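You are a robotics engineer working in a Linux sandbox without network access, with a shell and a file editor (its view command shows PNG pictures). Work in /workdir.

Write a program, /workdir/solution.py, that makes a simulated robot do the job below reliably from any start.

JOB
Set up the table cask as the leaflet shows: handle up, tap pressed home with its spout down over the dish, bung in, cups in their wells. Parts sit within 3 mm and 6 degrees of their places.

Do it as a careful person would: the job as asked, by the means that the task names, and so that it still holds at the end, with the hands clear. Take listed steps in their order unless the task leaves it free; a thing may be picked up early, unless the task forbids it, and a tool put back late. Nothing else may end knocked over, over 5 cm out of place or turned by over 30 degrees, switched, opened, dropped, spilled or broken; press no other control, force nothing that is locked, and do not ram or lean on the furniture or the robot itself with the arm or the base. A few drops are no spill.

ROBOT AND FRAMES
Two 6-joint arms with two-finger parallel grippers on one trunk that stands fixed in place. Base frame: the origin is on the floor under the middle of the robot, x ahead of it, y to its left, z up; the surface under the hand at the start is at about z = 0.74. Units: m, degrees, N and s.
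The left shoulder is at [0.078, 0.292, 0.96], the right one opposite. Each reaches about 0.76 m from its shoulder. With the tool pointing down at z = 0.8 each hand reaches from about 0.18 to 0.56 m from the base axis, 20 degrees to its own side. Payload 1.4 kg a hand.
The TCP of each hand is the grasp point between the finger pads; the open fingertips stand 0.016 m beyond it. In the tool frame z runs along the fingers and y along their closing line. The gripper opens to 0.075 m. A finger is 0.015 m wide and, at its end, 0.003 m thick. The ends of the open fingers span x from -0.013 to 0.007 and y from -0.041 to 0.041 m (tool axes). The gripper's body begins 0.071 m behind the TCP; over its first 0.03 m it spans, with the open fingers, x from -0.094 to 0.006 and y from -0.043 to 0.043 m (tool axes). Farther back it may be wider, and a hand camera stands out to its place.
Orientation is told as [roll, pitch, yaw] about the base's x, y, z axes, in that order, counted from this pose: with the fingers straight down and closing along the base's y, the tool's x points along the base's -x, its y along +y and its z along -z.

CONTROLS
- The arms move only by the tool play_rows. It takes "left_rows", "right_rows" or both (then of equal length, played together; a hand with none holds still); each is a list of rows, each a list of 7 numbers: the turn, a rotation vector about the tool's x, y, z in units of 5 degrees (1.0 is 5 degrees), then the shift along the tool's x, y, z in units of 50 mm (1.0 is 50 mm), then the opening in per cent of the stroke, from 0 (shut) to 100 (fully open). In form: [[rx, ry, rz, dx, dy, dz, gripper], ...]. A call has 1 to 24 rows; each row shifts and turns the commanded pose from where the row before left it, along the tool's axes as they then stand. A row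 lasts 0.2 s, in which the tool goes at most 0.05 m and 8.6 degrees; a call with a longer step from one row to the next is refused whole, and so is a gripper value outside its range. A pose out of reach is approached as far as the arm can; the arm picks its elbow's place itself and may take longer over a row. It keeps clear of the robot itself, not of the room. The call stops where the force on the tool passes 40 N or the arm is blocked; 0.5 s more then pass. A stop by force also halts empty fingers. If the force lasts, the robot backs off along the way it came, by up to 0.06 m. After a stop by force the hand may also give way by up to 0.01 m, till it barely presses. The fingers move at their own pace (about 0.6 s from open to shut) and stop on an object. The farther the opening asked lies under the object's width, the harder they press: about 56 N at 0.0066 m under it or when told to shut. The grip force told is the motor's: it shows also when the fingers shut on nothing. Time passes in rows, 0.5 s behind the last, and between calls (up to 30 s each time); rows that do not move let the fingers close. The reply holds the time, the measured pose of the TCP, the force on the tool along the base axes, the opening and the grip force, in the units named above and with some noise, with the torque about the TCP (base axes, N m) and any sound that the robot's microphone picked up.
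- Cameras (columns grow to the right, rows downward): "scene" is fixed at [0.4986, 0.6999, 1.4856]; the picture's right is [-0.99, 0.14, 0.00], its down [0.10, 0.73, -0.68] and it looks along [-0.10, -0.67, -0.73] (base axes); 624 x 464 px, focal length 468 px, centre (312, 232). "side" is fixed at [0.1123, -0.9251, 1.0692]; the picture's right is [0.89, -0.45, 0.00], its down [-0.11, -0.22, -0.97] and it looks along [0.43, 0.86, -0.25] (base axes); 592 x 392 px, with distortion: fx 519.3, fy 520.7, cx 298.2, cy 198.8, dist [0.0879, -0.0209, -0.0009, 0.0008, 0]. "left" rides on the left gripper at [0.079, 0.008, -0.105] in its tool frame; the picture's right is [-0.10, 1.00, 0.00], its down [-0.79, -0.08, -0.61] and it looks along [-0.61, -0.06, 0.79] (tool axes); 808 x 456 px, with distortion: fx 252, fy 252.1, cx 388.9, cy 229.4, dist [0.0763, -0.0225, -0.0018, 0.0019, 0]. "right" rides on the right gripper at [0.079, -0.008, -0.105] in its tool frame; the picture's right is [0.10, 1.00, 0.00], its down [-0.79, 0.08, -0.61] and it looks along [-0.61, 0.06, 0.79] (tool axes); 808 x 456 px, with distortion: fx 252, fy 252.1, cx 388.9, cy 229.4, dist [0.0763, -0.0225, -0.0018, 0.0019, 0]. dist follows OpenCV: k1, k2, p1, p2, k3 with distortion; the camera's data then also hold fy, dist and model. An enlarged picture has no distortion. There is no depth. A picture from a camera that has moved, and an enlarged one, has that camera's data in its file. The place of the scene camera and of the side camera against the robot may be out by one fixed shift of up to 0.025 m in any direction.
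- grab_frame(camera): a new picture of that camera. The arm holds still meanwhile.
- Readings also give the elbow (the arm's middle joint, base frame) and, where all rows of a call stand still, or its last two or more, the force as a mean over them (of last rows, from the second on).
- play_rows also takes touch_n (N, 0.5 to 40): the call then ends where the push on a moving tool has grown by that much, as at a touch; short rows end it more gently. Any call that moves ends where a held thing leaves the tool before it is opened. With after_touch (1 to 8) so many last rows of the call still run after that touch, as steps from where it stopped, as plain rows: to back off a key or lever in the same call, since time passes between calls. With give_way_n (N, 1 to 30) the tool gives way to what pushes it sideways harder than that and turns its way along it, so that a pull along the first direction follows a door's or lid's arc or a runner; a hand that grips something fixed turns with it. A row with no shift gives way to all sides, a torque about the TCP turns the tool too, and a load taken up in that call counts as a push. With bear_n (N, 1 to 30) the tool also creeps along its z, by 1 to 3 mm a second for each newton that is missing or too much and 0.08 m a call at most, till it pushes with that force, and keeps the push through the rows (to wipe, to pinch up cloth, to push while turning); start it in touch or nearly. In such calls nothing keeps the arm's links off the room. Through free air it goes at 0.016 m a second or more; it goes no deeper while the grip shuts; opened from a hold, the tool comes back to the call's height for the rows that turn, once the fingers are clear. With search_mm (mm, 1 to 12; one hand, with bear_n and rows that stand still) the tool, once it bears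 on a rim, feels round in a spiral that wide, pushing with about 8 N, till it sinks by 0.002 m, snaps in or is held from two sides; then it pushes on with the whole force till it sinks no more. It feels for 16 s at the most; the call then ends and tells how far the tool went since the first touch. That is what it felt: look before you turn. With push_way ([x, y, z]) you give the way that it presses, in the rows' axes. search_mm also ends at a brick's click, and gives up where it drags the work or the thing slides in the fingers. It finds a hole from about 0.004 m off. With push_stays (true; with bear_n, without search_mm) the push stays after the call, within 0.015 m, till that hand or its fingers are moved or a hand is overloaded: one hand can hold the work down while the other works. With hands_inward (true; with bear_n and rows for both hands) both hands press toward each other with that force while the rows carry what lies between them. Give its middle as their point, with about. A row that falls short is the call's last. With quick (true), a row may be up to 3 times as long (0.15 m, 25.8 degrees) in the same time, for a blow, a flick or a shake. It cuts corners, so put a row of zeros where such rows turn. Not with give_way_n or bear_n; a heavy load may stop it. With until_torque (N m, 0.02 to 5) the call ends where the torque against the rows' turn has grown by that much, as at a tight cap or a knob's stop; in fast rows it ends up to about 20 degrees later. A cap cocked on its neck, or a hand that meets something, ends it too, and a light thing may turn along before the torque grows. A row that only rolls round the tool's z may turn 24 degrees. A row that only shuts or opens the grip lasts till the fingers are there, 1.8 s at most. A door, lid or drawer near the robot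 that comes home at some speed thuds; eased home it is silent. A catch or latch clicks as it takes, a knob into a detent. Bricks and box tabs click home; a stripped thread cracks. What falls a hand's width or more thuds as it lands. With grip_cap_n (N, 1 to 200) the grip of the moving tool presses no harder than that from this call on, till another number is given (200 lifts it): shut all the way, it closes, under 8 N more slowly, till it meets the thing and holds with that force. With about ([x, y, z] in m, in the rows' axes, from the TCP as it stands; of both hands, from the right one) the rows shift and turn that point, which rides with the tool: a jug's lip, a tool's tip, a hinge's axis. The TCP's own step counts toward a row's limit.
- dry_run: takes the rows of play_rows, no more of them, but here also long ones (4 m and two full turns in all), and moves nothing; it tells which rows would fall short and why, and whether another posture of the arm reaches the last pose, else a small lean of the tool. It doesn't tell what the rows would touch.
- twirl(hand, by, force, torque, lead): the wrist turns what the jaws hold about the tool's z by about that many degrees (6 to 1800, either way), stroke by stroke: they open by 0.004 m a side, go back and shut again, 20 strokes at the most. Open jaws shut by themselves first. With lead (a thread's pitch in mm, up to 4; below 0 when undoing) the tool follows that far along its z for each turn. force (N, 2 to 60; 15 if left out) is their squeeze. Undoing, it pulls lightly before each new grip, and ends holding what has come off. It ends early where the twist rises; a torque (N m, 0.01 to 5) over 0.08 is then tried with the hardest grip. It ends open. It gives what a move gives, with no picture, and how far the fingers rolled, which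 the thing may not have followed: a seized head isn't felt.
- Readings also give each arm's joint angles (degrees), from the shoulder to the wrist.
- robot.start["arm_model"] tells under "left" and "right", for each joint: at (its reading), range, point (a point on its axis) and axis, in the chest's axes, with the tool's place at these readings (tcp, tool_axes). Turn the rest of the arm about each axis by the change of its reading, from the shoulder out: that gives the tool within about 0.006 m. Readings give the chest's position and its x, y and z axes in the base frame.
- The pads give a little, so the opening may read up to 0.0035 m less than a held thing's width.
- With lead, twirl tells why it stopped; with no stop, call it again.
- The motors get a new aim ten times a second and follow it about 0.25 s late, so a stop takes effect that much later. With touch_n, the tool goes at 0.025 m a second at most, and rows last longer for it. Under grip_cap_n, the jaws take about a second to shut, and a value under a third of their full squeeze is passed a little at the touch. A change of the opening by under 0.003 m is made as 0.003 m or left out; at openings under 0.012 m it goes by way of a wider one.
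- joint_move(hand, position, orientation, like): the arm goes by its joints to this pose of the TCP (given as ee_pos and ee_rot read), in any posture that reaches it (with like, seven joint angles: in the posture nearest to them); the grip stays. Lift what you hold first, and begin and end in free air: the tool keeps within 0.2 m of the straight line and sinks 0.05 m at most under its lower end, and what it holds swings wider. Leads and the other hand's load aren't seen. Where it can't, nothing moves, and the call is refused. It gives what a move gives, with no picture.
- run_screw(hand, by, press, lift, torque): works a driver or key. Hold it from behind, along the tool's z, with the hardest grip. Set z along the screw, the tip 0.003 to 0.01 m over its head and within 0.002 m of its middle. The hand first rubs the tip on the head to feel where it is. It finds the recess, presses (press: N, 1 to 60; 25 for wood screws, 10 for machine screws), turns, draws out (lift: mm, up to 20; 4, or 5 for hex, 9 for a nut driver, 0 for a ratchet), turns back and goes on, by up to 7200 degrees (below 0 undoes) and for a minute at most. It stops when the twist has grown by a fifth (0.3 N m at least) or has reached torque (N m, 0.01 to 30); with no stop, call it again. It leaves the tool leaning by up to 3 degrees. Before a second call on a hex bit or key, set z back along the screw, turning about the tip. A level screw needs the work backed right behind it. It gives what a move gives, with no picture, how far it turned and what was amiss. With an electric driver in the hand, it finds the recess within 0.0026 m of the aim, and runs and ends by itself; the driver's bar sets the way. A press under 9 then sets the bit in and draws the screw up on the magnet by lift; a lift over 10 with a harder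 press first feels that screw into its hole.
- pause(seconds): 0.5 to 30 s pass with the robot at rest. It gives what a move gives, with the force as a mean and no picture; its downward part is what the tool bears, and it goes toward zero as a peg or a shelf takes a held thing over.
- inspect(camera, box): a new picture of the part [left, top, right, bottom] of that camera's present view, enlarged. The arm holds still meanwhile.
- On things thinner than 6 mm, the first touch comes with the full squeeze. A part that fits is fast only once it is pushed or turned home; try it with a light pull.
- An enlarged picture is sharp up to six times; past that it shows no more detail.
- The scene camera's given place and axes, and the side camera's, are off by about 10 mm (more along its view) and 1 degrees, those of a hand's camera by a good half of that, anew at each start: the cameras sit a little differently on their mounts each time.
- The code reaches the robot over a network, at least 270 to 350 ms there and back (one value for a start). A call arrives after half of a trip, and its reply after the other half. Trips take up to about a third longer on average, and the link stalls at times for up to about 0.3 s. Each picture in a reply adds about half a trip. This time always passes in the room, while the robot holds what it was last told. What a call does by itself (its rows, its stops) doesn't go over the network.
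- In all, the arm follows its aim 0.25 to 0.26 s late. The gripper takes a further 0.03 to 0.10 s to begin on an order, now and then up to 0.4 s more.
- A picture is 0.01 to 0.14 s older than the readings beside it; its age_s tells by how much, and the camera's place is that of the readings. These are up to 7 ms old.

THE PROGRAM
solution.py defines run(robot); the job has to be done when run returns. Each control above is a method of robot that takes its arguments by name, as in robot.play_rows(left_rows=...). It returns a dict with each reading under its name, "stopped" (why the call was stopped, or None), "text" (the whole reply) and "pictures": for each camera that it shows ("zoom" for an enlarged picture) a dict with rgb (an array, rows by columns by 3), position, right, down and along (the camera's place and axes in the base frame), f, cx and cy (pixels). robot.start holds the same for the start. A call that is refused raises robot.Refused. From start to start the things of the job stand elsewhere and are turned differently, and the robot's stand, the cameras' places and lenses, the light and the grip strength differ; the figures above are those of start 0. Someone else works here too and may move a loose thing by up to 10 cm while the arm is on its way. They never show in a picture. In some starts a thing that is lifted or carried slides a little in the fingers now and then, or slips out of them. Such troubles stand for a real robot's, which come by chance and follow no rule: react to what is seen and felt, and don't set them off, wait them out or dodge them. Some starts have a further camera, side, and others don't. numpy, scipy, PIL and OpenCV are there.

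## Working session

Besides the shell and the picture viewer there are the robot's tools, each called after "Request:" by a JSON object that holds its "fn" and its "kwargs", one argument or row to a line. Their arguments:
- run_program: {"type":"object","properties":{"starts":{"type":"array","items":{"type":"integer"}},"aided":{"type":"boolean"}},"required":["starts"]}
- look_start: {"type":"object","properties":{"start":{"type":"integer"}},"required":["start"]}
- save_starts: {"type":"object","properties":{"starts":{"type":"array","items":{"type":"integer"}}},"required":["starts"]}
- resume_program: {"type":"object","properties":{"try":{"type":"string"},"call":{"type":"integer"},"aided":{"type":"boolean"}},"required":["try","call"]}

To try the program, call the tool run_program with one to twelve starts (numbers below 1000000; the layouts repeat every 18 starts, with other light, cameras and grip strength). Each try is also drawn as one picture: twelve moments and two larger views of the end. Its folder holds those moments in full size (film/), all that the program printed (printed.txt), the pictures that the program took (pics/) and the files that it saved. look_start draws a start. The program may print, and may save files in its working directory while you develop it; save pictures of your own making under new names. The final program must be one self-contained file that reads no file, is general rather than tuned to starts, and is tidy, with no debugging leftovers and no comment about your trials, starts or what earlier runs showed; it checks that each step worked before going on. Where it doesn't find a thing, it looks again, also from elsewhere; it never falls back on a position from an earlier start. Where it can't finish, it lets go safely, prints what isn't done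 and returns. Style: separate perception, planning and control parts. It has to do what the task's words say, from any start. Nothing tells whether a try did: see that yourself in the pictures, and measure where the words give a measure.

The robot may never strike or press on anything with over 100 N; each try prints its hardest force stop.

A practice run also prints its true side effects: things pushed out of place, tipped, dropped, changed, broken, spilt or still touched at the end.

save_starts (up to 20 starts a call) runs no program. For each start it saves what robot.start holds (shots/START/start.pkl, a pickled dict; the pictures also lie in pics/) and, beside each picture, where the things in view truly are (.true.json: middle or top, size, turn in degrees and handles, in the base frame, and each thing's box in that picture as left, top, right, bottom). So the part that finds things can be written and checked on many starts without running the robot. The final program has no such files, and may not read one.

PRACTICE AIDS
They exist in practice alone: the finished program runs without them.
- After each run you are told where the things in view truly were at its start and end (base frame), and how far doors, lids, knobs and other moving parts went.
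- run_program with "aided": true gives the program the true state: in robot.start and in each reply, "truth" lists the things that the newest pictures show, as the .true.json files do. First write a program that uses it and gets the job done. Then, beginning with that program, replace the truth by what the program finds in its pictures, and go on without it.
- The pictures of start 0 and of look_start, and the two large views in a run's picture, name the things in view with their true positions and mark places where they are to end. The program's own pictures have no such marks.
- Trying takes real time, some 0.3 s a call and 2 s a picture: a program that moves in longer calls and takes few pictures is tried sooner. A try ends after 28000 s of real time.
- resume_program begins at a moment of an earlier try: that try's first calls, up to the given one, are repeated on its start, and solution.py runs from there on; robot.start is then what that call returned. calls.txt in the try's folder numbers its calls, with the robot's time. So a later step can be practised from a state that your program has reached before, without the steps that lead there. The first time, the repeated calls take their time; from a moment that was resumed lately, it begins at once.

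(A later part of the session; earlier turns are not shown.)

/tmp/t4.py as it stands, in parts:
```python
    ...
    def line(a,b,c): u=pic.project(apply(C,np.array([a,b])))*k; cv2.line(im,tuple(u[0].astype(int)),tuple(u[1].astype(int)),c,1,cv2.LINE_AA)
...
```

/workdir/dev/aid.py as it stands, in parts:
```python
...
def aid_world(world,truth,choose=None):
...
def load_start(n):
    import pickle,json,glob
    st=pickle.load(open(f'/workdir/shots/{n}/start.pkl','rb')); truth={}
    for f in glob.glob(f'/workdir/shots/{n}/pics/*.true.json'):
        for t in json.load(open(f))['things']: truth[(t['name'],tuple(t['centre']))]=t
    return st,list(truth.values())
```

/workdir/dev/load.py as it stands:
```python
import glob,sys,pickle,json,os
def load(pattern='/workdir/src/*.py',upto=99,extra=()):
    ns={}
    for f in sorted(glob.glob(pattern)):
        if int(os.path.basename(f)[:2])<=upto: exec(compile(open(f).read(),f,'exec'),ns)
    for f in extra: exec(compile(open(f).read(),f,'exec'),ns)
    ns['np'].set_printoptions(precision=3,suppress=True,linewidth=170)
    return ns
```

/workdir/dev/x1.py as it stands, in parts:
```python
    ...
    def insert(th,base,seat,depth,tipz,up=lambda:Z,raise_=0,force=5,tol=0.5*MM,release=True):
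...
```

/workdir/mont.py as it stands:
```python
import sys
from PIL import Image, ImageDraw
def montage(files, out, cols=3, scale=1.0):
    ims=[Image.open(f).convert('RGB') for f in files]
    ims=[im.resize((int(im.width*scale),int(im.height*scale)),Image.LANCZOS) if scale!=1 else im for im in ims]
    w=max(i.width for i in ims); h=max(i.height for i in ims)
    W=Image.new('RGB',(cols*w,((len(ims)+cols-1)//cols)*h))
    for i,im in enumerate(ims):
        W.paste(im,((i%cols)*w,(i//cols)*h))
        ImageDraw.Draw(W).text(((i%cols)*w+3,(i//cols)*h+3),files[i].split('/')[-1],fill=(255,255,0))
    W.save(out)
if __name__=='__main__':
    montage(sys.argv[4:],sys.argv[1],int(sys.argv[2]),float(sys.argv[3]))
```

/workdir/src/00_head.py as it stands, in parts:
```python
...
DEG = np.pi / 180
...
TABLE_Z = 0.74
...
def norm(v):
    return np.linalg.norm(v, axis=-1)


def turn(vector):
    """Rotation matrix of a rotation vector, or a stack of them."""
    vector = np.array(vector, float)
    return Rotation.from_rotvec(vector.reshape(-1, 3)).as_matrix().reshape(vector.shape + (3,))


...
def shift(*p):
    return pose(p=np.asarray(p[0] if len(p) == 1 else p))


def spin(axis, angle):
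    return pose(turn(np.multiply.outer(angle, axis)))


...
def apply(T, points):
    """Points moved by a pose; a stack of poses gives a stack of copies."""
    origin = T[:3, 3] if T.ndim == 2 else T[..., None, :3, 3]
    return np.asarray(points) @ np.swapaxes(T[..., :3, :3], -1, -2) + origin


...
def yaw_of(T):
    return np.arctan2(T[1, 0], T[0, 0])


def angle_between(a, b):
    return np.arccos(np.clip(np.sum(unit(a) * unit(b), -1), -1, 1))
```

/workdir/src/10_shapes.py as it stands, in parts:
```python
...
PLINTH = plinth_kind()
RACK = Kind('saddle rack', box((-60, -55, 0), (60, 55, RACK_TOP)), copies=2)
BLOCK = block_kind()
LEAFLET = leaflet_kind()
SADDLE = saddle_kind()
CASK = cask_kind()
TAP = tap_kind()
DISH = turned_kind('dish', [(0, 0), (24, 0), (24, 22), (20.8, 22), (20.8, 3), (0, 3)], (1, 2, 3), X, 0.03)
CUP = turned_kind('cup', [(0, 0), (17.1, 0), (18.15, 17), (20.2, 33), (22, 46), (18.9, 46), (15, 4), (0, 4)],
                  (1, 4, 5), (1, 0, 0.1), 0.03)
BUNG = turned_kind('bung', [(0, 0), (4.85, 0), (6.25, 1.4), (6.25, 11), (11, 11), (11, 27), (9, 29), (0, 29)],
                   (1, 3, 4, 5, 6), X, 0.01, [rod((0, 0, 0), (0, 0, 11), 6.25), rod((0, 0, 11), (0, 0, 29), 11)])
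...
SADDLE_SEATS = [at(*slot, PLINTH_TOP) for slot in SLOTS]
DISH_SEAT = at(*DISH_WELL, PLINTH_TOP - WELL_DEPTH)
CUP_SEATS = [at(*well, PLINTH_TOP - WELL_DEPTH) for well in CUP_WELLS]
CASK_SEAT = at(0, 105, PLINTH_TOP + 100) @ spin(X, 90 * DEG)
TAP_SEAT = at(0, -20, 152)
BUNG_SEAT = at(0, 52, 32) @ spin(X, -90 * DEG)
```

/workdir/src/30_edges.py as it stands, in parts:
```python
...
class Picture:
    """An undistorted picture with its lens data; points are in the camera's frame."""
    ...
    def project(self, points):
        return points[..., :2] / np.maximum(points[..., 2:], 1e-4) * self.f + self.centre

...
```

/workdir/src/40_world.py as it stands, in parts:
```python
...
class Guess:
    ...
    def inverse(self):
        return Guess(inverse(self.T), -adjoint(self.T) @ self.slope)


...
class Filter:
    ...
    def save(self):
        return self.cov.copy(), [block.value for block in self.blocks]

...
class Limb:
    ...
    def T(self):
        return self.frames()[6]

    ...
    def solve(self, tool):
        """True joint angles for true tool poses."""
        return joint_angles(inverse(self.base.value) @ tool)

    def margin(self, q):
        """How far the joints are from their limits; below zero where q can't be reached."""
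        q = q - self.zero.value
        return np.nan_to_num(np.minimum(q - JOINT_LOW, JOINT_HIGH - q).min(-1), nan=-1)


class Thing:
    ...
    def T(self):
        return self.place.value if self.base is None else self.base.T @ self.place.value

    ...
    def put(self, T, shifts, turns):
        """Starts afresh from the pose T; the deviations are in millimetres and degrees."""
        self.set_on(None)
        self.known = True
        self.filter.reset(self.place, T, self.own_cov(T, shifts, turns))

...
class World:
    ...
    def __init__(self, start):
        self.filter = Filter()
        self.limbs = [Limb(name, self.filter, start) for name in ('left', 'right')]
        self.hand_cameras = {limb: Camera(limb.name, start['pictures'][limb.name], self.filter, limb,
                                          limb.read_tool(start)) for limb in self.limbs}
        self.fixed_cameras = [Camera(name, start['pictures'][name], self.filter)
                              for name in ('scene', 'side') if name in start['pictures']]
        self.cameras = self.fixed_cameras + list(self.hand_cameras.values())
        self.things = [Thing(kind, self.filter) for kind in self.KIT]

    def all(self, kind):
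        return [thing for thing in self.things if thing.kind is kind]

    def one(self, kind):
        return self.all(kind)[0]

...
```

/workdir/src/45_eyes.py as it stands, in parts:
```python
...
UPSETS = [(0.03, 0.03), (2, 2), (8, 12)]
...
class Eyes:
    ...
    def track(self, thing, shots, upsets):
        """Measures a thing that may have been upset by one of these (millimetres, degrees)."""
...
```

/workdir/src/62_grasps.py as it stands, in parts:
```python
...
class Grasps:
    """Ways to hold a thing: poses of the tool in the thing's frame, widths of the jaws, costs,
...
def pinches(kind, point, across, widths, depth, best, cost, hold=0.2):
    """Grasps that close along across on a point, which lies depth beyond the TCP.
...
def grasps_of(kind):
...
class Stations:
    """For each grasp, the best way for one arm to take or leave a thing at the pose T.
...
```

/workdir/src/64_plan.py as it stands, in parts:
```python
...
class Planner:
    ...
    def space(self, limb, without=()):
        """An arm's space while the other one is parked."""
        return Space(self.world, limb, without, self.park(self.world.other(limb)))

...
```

```bash
cd /workdir && export OMP_NUM_THREADS=1 && cat > dev/reach1.py <<'E'
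import sys,time; sys.path.insert(0,'/workdir/dev')
from load import *
globals().update(load(extra=['/workdir/dev/aid.py']))
g=grasps_of(SADDLE); print(len(g.costs), np.unique(g.widths))
def need(w,T,lift):
    best=[]
    for l in w.limbs:
        r=99
        for a in range(0,31):
            for s in (1,-1):
                tools=((T@spin(X,s*a*DEG)@SADDLE.same)[:,None]@g.tools).reshape(-1,4,4)
                ok=(l.margin(l.solve(tools))>2*DEG)&(l.margin(l.solve(shift(0,0,lift)@tools))>2*DEG)&(tools[:,2,2]<-0.3)
                if ok.any(): r=min(r,a)
            if r<99: break
        d=T[:2,3]-l.root[:2,3]
        best.append((r,round(norm(d),3),round(90-abs(90-angle_between(d,T[:2,1])/DEG))))
    return min(best)
for n in range(18):
    st,tr=load_start(n); w=World(st); aid_world(w,tr,lambda th,G,t:G[0]); pl=w.one(PLINTH).T; r=w.one(RACK).T
    S=sorted([t.T for t in w.all(SADDLE)],key=lambda T:norm(T[:2,3]))
    print(n,'pl',pl[:2,3],round(yaw_of(pl)/DEG),'rack',r[:2,3],round(yaw_of(r)/DEG),'saddles',[need(w,T,0.02) for T in S],'slots',[need(w,pl@s,0.025) for s in SADDLE_SEATS[::-1]])
E
python dev/reach1.py
```

```text
873 [0.012 0.012 0.013 0.013]
0 pl [ 0.5  -0.04] -90 rack [0.608 0.173] -83 saddles [(0, np.float64(0.534), 21), (0, np.float64(0.59), 19)] slots [(0, np.float64(0.505), 31), (0, np.float64(0.579), 27)]
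1 pl [0.506 0.059] -88 rack [0.585 0.276] -93 saddles [(0, np.float64(0.496), 0), (6, np.float64(0.556), 0)] slots [(0, np.float64(0.501), 31), (0, np.float64(0.575), 26)]
2 pl [ 0.475 -0.004] -89 rack [0.643 0.217] -91 saddles [(5, np.float64(0.559), 7), (16, np.float64(0.618), 7)] slots [(0, np.float64(0.504), 35), (0, np.float64(0.575), 30)]
3 pl [ 0.556 -0.056] -87 rack [0.558 0.234] -83 saddles [(0, np.float64(0.473), 16), (0, np.float64(0.532), 14)] slots [(0, np.float64(0.546), 23), (0, np.float64(0.672), 35)]
4 pl [0.475 0.111] -88 rack [0.576 0.323] -88 saddles [(0, np.float64(0.486), 1), (4, np.float64(0.547), 1)] slots [(0, np.float64(0.45), 27), (0, np.float64(0.526), 23)]
5 pl [ 0.524 -0.149] -95 rack [0.588 0.098] -79 saddles [(0, np.float64(0.54), 34), (0, np.float64(0.591), 30)] slots [(0, np.float64(0.482), 23), (0, np.float64(0.56), 20)]
6 pl [0.57  0.164] -93 rack [0.625 0.38 ] -90 saddles [(1, np.float64(0.541), 9), (13, np.float64(0.6), 8)] slots [(0, np.float64(0.521), 12), (13, np.float64(0.603), 10)]
7 pl [0.477 0.088] -177 rack [0.608 0.302] -92 saddles [(0, np.float64(0.518), 2), (10, np.float64(0.578), 2)] slots [(0, np.float64(0.464), 61), (0, np.float64(0.511), 53)]
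8 pl [ 0.479 -0.049] -88 rack [0.562 0.186] -89 saddles [(0, np.float64(0.486), 15), (0, np.float64(0.544), 13)] slots [(0, np.float64(0.482), 29), (0, np.float64(0.557), 25)]
9 pl [0.5  0.06] -90 rack [0.577 0.296] -91 saddles [(0, np.float64(0.487), 1), (4, np.float64(0.547), 1)] slots [(0, np.float64(0.495), 29), (0, np.float64(0.57), 25)]
10 pl [0.528 0.112] -175 rack [0.565 0.32 ] -83 saddles [(0, np.float64(0.475), 5), (1, np.float64(0.534), 5)] slots [(0, np.float64(0.501), 64), (0, np.float64(0.544), 56)]
11 pl [0.451 0.183] -180 rack [0.564 0.404] -85 saddles [(0, np.float64(0.485), 7), (2, np.float64(0.543), 6)] slots [(0, np.float64(0.406), 74), (0, np.float64(0.436), 64)]
12 pl [0.517 0.091] -97 rack [0.579 0.344] -112 saddles [(0, np.float64(0.494), 28), (0, np.float64(0.548), 25)] slots [(0, np.float64(0.496), 18), (0, np.float64(0.656), 43)]
13 pl [0.503 0.014] -94 rack [0.575 0.23 ] -90 saddles [(0, np.float64(0.49), 8), (3, np.float64(0.549), 7)] slots [(0, np.float64(0.521), 29), (0, np.float64(0.596), 25)]
14 pl [0.541 0.08 ] -1 rack [0.559 0.315] -96 saddles [(0, np.float64(0.469), 8), (0, np.float64(0.529), 7)] slots [(0, np.float64(0.532), 66), (0, np.float64(0.503), 74)]
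15 pl [ 0.424 -0.024] 179 rack [0.557 0.168] -88 saddles [(0, np.float64(0.486), 18), (0, np.float64(0.543), 16)] slots [(0, np.float64(0.461), 51), (0, np.float64(0.414), 60)]
16 pl [0.451 0.114] -94 rack [0.61  0.354] -97 saddles [(0, np.float64(0.523), 13), (7, np.float64(0.582), 12)] slots [(0, np.float64(0.426), 22), (0, np.float64(0.505), 18)]
17 pl [0.477 0.048] -7 rack [0.571 0.268] -95 saddles [(0, np.float64(0.482), 1), (3, np.float64(0.541), 1)] slots [(0, np.float64(0.49), 65), (0, np.float64(0.461), 75)]
```

```bash
cd /workdir && export OMP_NUM_THREADS=1 && cat > dev/reach2.py <<'E'
import sys,time; sys.path.insert(0,'/workdir/dev')
from load import *
globals().update(load(extra=['/workdir/dev/aid.py']))
G={'now':grasps_of(CUP),
   'deep':functools.reduce(Grasps.__add__,(pinches(CUP,(0,0,z),X,[38,45],d,-Z,0) for z,d in ((42,11),(36,8),(30,6)))),
   'wall':functools.reduce(Grasps.__add__,(pinches(CUP,(s*20,0,41),turn(Y*s*6*DEG)@X,[3,6],d,-Z,0) for s in (1,-1) for d in (8,)))}
print({k:len(g.costs) for k,g in G.items()})
for n in map(int,sys.argv[1:]):
    st,tr=load_start(n); w=World(st); aid_world(w,tr,lambda th,G,t:G[0]); pl0=w.one(PLINTH).T; P=Planner(w)
    for dx,dyaw in ((0,0),(-0.04,0),(0,20),(0,-20),(-0.04,20),(-0.04,-20)):
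        pl=shift(dx,0,0)@pl0@spin(Z,dyaw*DEG); w.one(PLINTH).put(pl,1,1)
        for th,s in zip(w.all(SADDLE),SADDLE_SEATS): th.put(pl@s,1,1)
        c=pl@CASK_SEAT; w.one(CASK).put(c,1,1); w.one(TAP).put(c@TAP_SEAT,1,1); w.one(BUNG).put(c@BUNG_SEAT,1,1); w.one(DISH).put(pl@DISH_SEAT,1,1)
        out=''
        for seat in sorted([pl@s for s in CUP_SEATS],key=lambda T:-T[0,3])[:2]:
            out+=f' | {seat[:2,3]}'
            for k in ('now','deep'):
                g=G[k]; r=[]
                for l in w.limbs:
                    S=Stations(P.space(l,w.all(CUP)),CUP,shift(0,0,.004)@seat,g,lift=0.015); r.append(S.costs.min())
                out+=f' {k} {min(r):.1f}{"lr"[int(np.argmin(r))]}'
        print(n,dx,dyaw,out)
E
python dev/reach2.py 7 10 11 > /tmp/a.txt & python dev/reach2.py 14 17 15 6 3 > /tmp/b.txt; wait; cat /tmp/a.txt /tmp/b.txt
```

```text
{'now': 72, 'deep': 108, 'wall': 0}
7 0 0  | [0.577 0.043] now infl deep infl | [0.573 0.133] now 2.2l deep 2.2l
7 -0.04 0  | [0.537 0.043] now 3.3l deep 2.9l | [0.533 0.133] now 2.2l deep 2.2l
7 0 20  | [0.587 0.08 ] now 5.3l deep 4.7l | [0.552 0.163] now 1.9l deep 1.9l
7 0 -20  | [0.582 0.098] now 2.7l deep 2.8l | [0.556 0.012] now 2.2r deep 2.2r
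7 -0.04 20  | [0.547 0.08 ] now 2.4l deep 2.5l | [0.512 0.163] now 1.8l deep 1.8l
7 -0.04 -20  | [0.542 0.098] now 2.6l deep 2.6l | [0.516 0.012] now 2.2r deep 2.2r
10 0 0  | [0.63  0.071] now infl deep infl | [0.622 0.16 ] now 3.7l deep 2.7l
10 -0.04 0  | [0.59  0.071] now infl deep infl | [0.582 0.16 ] now 2.3l deep 2.3l
10 0 20  | [0.638 0.108] now 5.0l deep 4.6l | [0.6  0.19] now 1.9l deep 1.9l
10 0 -20  | [0.633 0.125] now infl deep infl | [0.61  0.038] now infl deep infl
10 -0.04 20  | [0.598 0.108] now 4.9l deep 4.3l | [0.56 0.19] now 1.9l deep 1.9l
10 -0.04 -20  | [0.593 0.125] now 3.0l deep 3.0l | [0.57  0.038] now 2.3r deep 2.2r
11 0 0  | [0.549 0.133] now infl deep 8.2l | [0.549 0.223] now 2.2l deep 2.3l
11 -0.04 0  | [0.509 0.133] now 3.3l deep 2.9l | [0.509 0.223] now 2.1l deep 2.1l
11 0 20  | [0.56 0.17] now 3.3l deep 2.9l | [0.529 0.254] now 2.1l deep 2.1l
11 0 -20  | [0.557 0.187] now 2.6l deep 2.5l | [0.526 0.102] now 2.0r deep 1.9r
11 -0.04 20  | [0.52 0.17] now 2.2l deep 2.3l | [0.489 0.254] now 2.0l deep 2.0l
11 -0.04 -20  | [0.517 0.187] now 2.2l deep 2.2l | [0.486 0.102] now 1.9r deep 1.9r
{'now': 72, 'deep': 108, 'wall': 0}
14 0 0  | [0.64  0.128] now infl deep infl | [0.638 0.038] now 2.3r deep 2.3r
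14 -0.04 0  | [0.6   0.128] now infl deep infl | [0.598 0.038] now 1.9r deep 1.9r
14 0 20  | [0.647 0.074] now infl deep infl | [0.617 0.159] now infl deep infl
14 0 -20  | [0.65  0.092] now infl deep infl | [0.618 0.008] now 1.6r deep 1.6r
14 -0.04 20  | [0.607 0.074] now 3.8l deep 3.5l | [0.577 0.159] now 2.6l deep 2.6l
14 -0.04 -20  | [0.61  0.092] now infl deep infl | [0.578 0.008] now 1.6r deep 1.6r
17 0 0  | [0.58  0.086] now infl deep infl | [ 0.569 -0.004] now 1.8r deep 1.8r
17 -0.04 0  | [0.54  0.086] now 7.5r deep 6.6r | [ 0.529 -0.004] now 1.8r deep 1.8r
17 0 20  | [0.581 0.031] now 2.2r deep 2.2r | [0.561 0.119] now 2.5l deep 2.5l
17 0 -20  | [0.587 0.048] now infl deep infl | [ 0.546 -0.032] now 1.6r deep 1.6r
17 -0.04 20  | [0.541 0.031] now 2.2r deep 2.2r | [0.521 0.119] now 2.4l deep 2.5l
17 -0.04 -20  | [0.547 0.048] now 2.2r deep 2.2r | [ 0.506 -0.032] now 1.6r deep 1.6r
15 0 0  | [0.523 0.014] now 2.0l deep 2.0l | [ 0.521 -0.076] now 2.7r deep 2.6r
15 -0.04 0  | [0.483 0.014] now 2.0l deep 2.0l | [ 0.481 -0.076] now 2.3r deep 2.3r
15 0 20  | [ 0.533 -0.039] now 3.0l deep 2.7l | [0.504 0.046] now 1.7l deep 1.7l
15 0 -20  | [ 0.53  -0.022] now 2.3r deep 2.3r | [ 0.498 -0.106] now 2.2r deep 2.3r
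15 -0.04 20  | [ 0.493 -0.039] now 2.4l deep 2.2l | [0.464 0.046] now 1.7l deep 1.7l
15 -0.04 -20  | [ 0.49  -0.022] now 2.2r deep 2.2r | [ 0.458 -0.106] now 2.0r deep 2.1r
6 0 0  | [0.625 0.259] now 1.7l deep 1.6l | [0.615 0.064] now 1.5r deep 1.4r
6 -0.04 0  | [0.585 0.259] now 1.7l deep 1.6l | [0.575 0.064] now 1.4r deep 1.4r
6 0 20  | [0.646 0.085] now 1.7r deep 1.7r | [0.589 0.272] now 1.5l deep 1.4l
6 0 -20  | [0.654 0.235] now 2.2l deep 1.9l | [0.578 0.054] now 1.4r deep 1.4r
6 -0.04 20  | [0.606 0.085] now 1.5r deep 1.5r | [0.549 0.272] now 1.5l deep 1.5l
6 -0.04 -20  | [0.614 0.235] now 2.0l deep 1.8l | [0.538 0.054] now 1.4r deep 1.4r
3 0 0  | [ 0.611 -0.151] now 1.5r deep 1.5r | [0.601 0.044] now 1.4l deep 1.4l
3 -0.04 0  | [ 0.571 -0.151] now 1.5r deep 1.5r | [0.561 0.044] now 1.4l deep 1.3l
3 0 20  | [ 0.64  -0.127] now 1.7r deep 1.7r | [0.564 0.054] now 1.4l deep 1.3l
3 0 -20  | [0.632 0.023] now 1.5l deep 1.5l | [ 0.575 -0.164] now 1.4r deep 1.4r
3 -0.04 20  | [ 0.6   -0.127] now 1.7r deep 1.7r | [0.524 0.054] now 1.4l deep 1.4l
3 -0.04 -20  | [0.592 0.023] now 1.6l deep 1.5l | [ 0.535 -0.164] now 1.5r deep 1.5r
```

```bash
cd /workdir
ls shots/0/pics; python mont.py /tmp/m.png 4 0.75 $(for n in 0 1 2 4 6 7 10 11 13 14 16 17; do echo shots/$n/pics/000_scene.png; done)
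```

```text
000_left.json
000_left.png
000_left.true.json
000_right.json
000_right.png
000_right.true.json
000_scene.json
000_scene.png
000_scene.true.json
000_side.json
000_side.png
000_side.true.json
```

View /tmp/m.png

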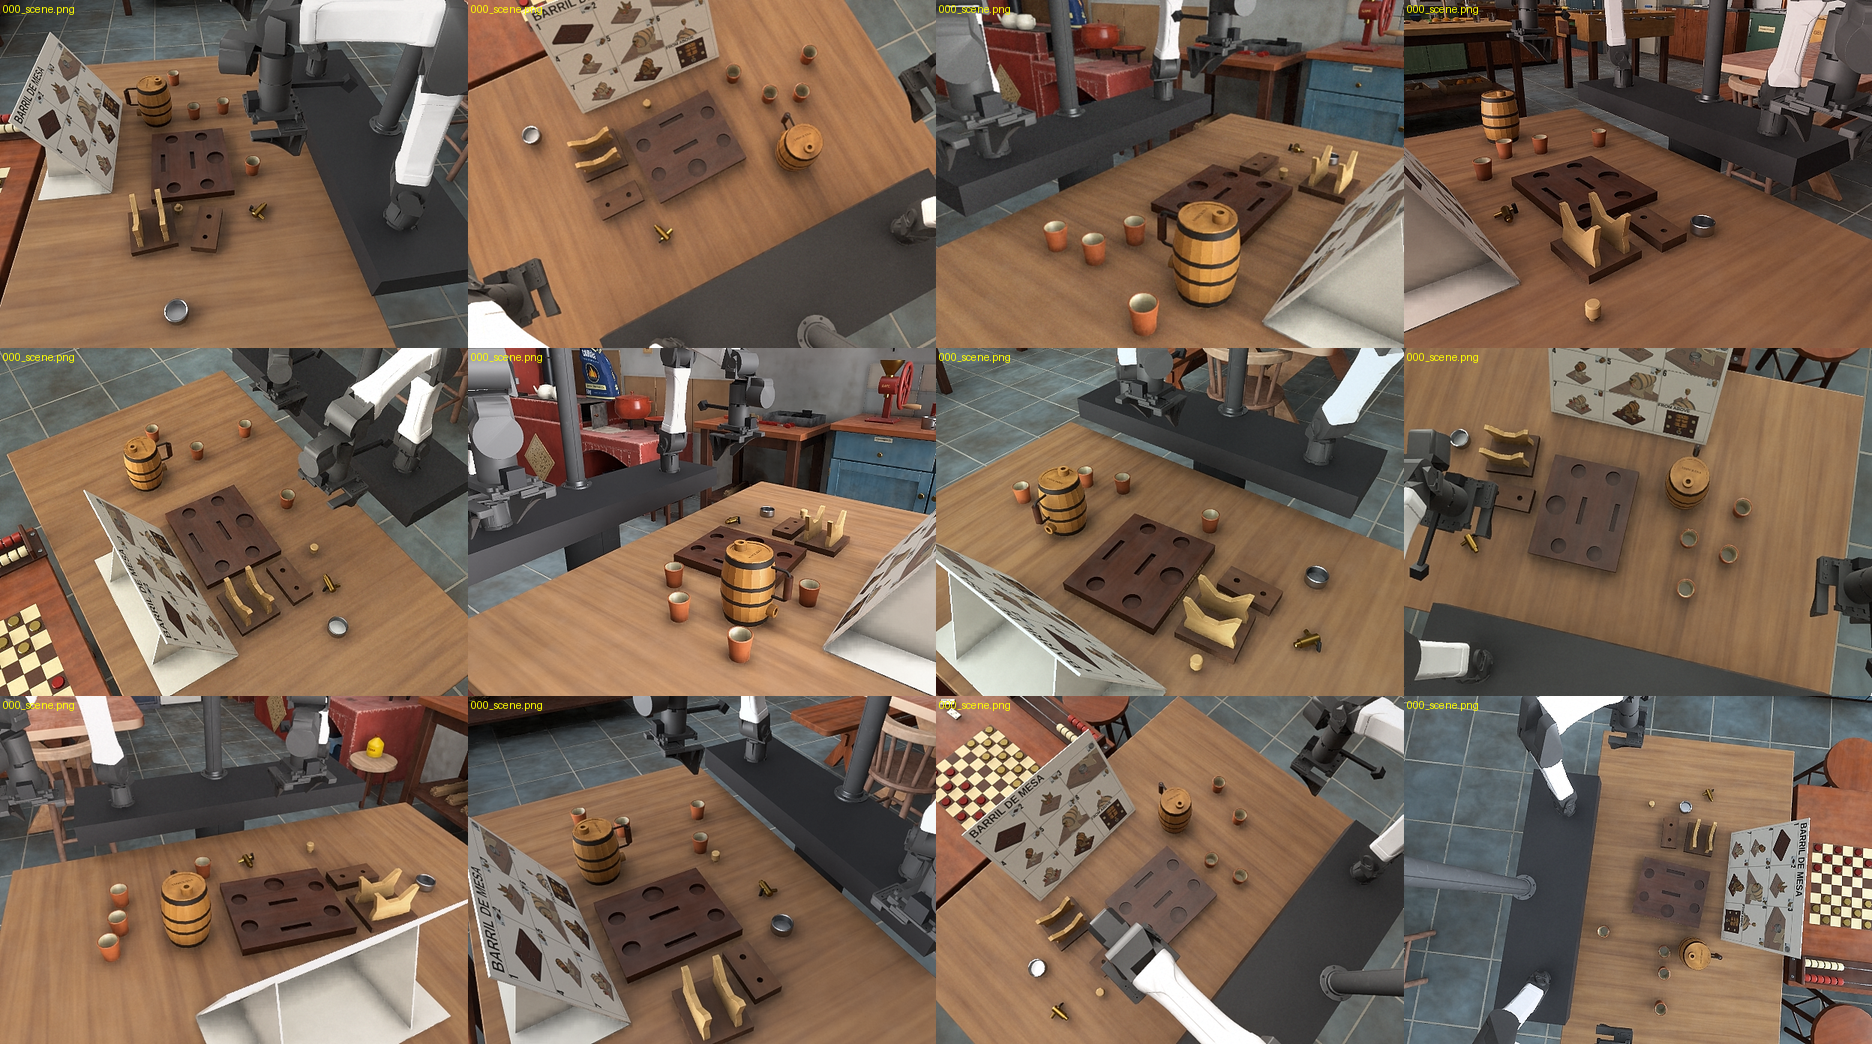

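```bash
cd /workdir && export OMP_NUM_THREADS=1 && grep -h -i "leaflet" runs/01[0-6]_*/* 2>/dev/null | head -3; cat > dev/leaf.py <<'E'
import sys,time; sys.path.insert(0,'/workdir/dev')
from load import *
globals().update(load(extra=['/workdir/dev/aid.py']))
from PIL import Image
L={2:(0.799,-0.075,-90),3:(0.801,-0.045,-86),5:(0.804,-0.151,-87),8:(0.809,-0.04,-90),9:(0.805,0.109,-93),12:(0.766,0.236,-90),15:(0.784,0.065,-96)}
ims=[]
for n in (2,3,5,8,12,15):
    st,tr=load_start(n); w=World(st); aid_world(w,tr,lambda th,G,t:G[0]); E=Eyes(None,w); cam=w.fixed_cameras[0]; pic=Picture(st['pictures']['scene'])
    x,y,a=L[n]; w.one(LEAFLET).put(shift(x,y,TABLE_Z)@spin(Z,(a+90)*DEG)@shift(-0.086,0,0),1,0.3)
    for k in (PLINTH,CASK,BLOCK,CUP):
        for th in w.all(k):
            if th.known: E.track(th,[(cam,pic)],UPSETS[:1])
    im=cv2.resize(pic.rgb,None,fx=2,fy=2,interpolation=cv2.INTER_CUBIC); m=LEAFLET.mesh
    for e in pic.project(apply(inverse(cam.T)@w.one(LEAFLET).T,m.ends)): cv2.line(im,*[tuple(np.round((p*2+0.5)*16).astype(int)) for p in e],(0,255,0),1,cv2.LINE_AA,4)
    Image.fromarray(im).save(f'/tmp/l{n}.png')
E
python dev/leaf.py; python mont.py /tmp/m.png 3 0.52 /tmp/l{2,3,5,8,12,15}.png
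```

```text
"""Set up the table cask as its leaflet shows: saddles, dish, cask, tap, bung, cups.
# The kit: shapes of its parts (in millimetres) and where the leaflet puts them
def leaflet_kind():
```

View /tmp/m.png

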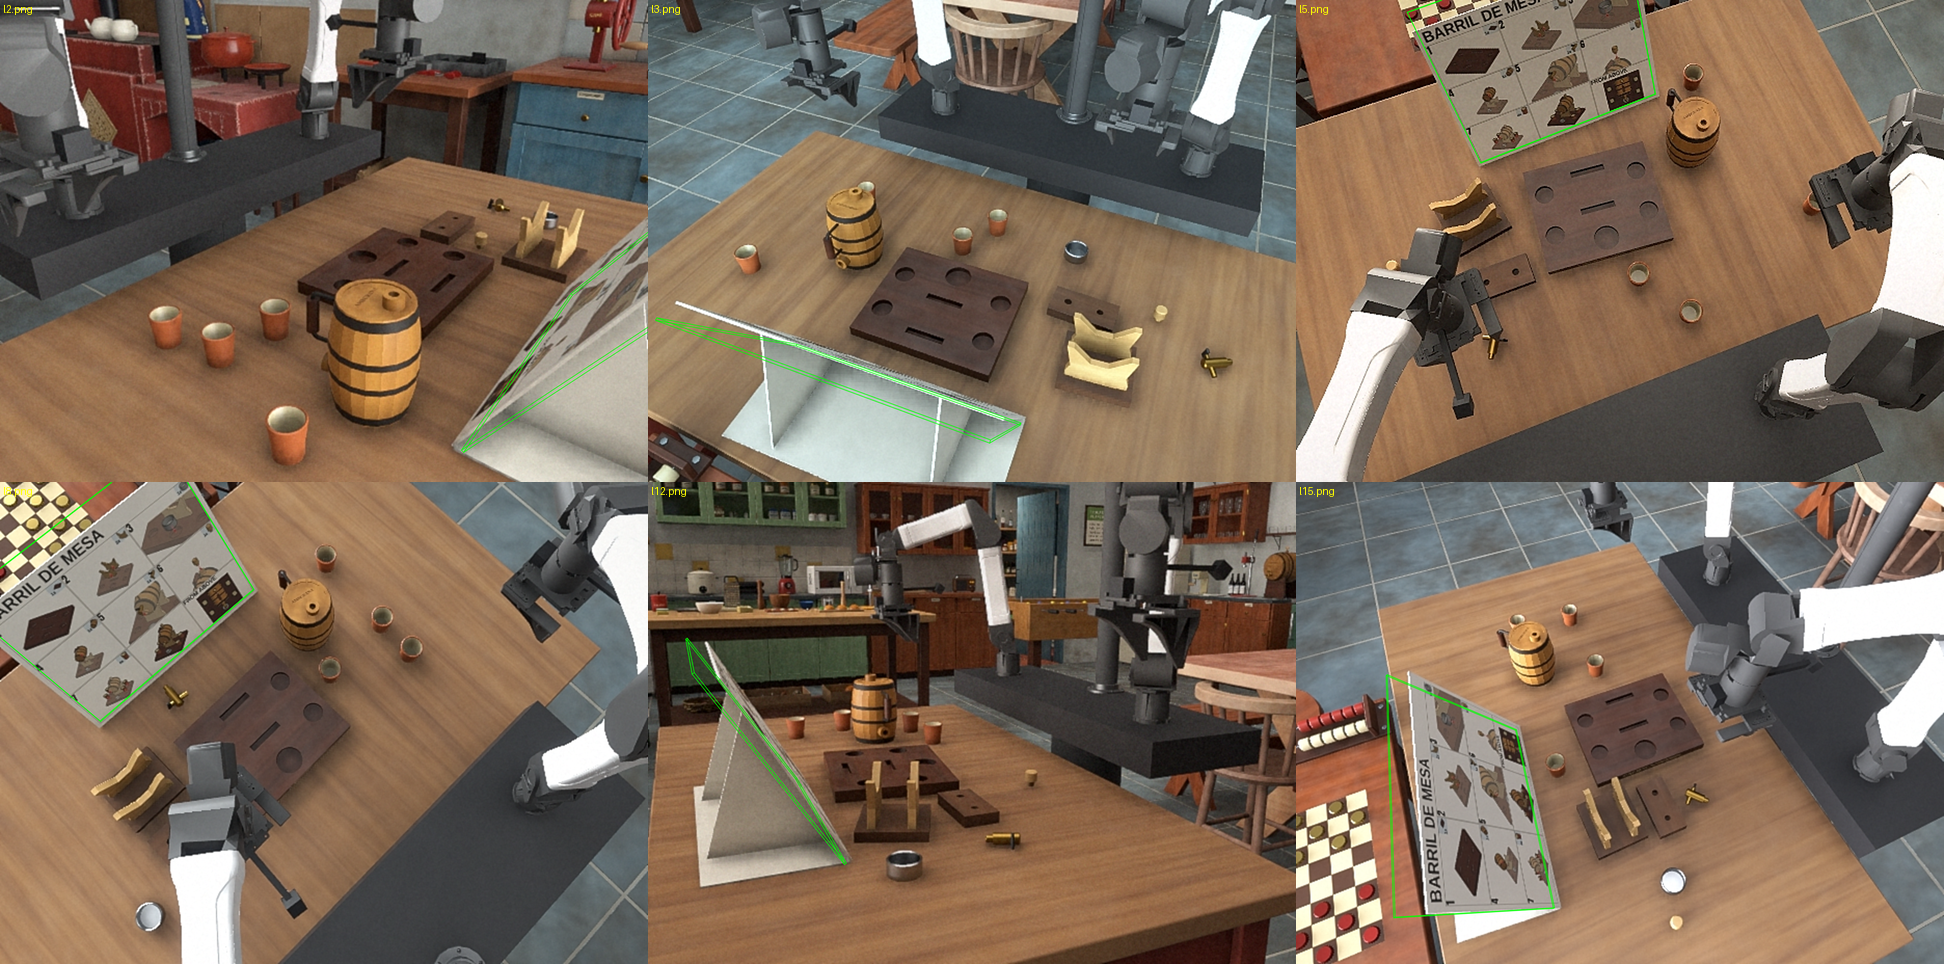

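```bash
cd /workdir && export OMP_NUM_THREADS=1 && cat > dev/leaf2.py <<'E'
import sys,time; sys.path.insert(0,'/workdir/dev')
from load import *
globals().update(load(extra=['/workdir/dev/aid.py']))
from scipy.optimize import least_squares
L={2:(0.799,-0.075,-90),3:(0.801,-0.045,-86),5:(0.804,-0.151,-87),8:(0.809,-0.04,-90),12:(0.766,0.236,-90),15:(0.784,0.065,-96)}
off={2:(0,0),3:(648,0),5:(1296,0),8:(0,482),12:(648,482),15:(1296,482)}
obs={15:[('t',1,1427,914),('t',-1,1408,672),('f',1,1560,909),('f',-1,1519,722),('b',1,1458,942)],12:[('f',1,852,866),('b',1,701,886),('b',-1,694,788)],3:[('t',-1,676,302),('t',1,1005,419),('f',1,1025,418),('b',-1,722,435)],5:[('f',1,1480,167),('f',-1,1658,97),('t',1,1415,30)],8:[('f',1,101,727),('f',-1,257,593)],2:[('f',-1,453,446)]}
V={}
for n in obs:
    st,tr=load_start(n); w=World(st); aid_world(w,tr,lambda th,G,t:G[0]); E=Eyes(None,w); cam=w.fixed_cameras[0]; pic=Picture(st['pictures']['scene'])
    for k in (PLINTH,CASK,BLOCK,CUP):
        for th in w.all(k):
            if th.known: E.track(th,[(cam,pic)],UPSETS[:1])
    x,y,a=L[n]; V[n]=(pic,inverse(cam.T)@shift(x,y,TABLE_Z)@spin(Z,(a+90)*DEG))
def res(p):
    f,h,tx,tz,b=p; r=[]
    for n,o in obs.items():
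        pic,T=V[n]
        for k,s,u,v in o:
            P={'f':(f,s*h,0.002),'t':(tx,s*h,tz),'b':(b,s*h,0.002)}[k]
            r+=list(pic.project(apply(T,np.array([P])))[0]-(np.array([u,v])-off[n])/1.0385+0.5)
    return np.array(r)
s=least_squares(res,[-0.09,0.205,0.06,0.27,0.09]); print(s.x,s.fun.round(1))
E
python dev/leaf2.py
```

```text
[-0.095  0.21   0.054  0.265  0.098] [-2.7 -0.1  0.3  0.2 -0.5 -0.4  0.6  4.5 -2.   0.4  1.2 -3.8  2.5  1.5 -0.1 -0.1  1.5  0.8 -0.1 -1.1  0.5  0.4  0.4  1.5  0.  -0.   1.2 -0.8 -2.2  2.1  0.1 -1.   1.3
 -2.3 -0.6  1.4]
```

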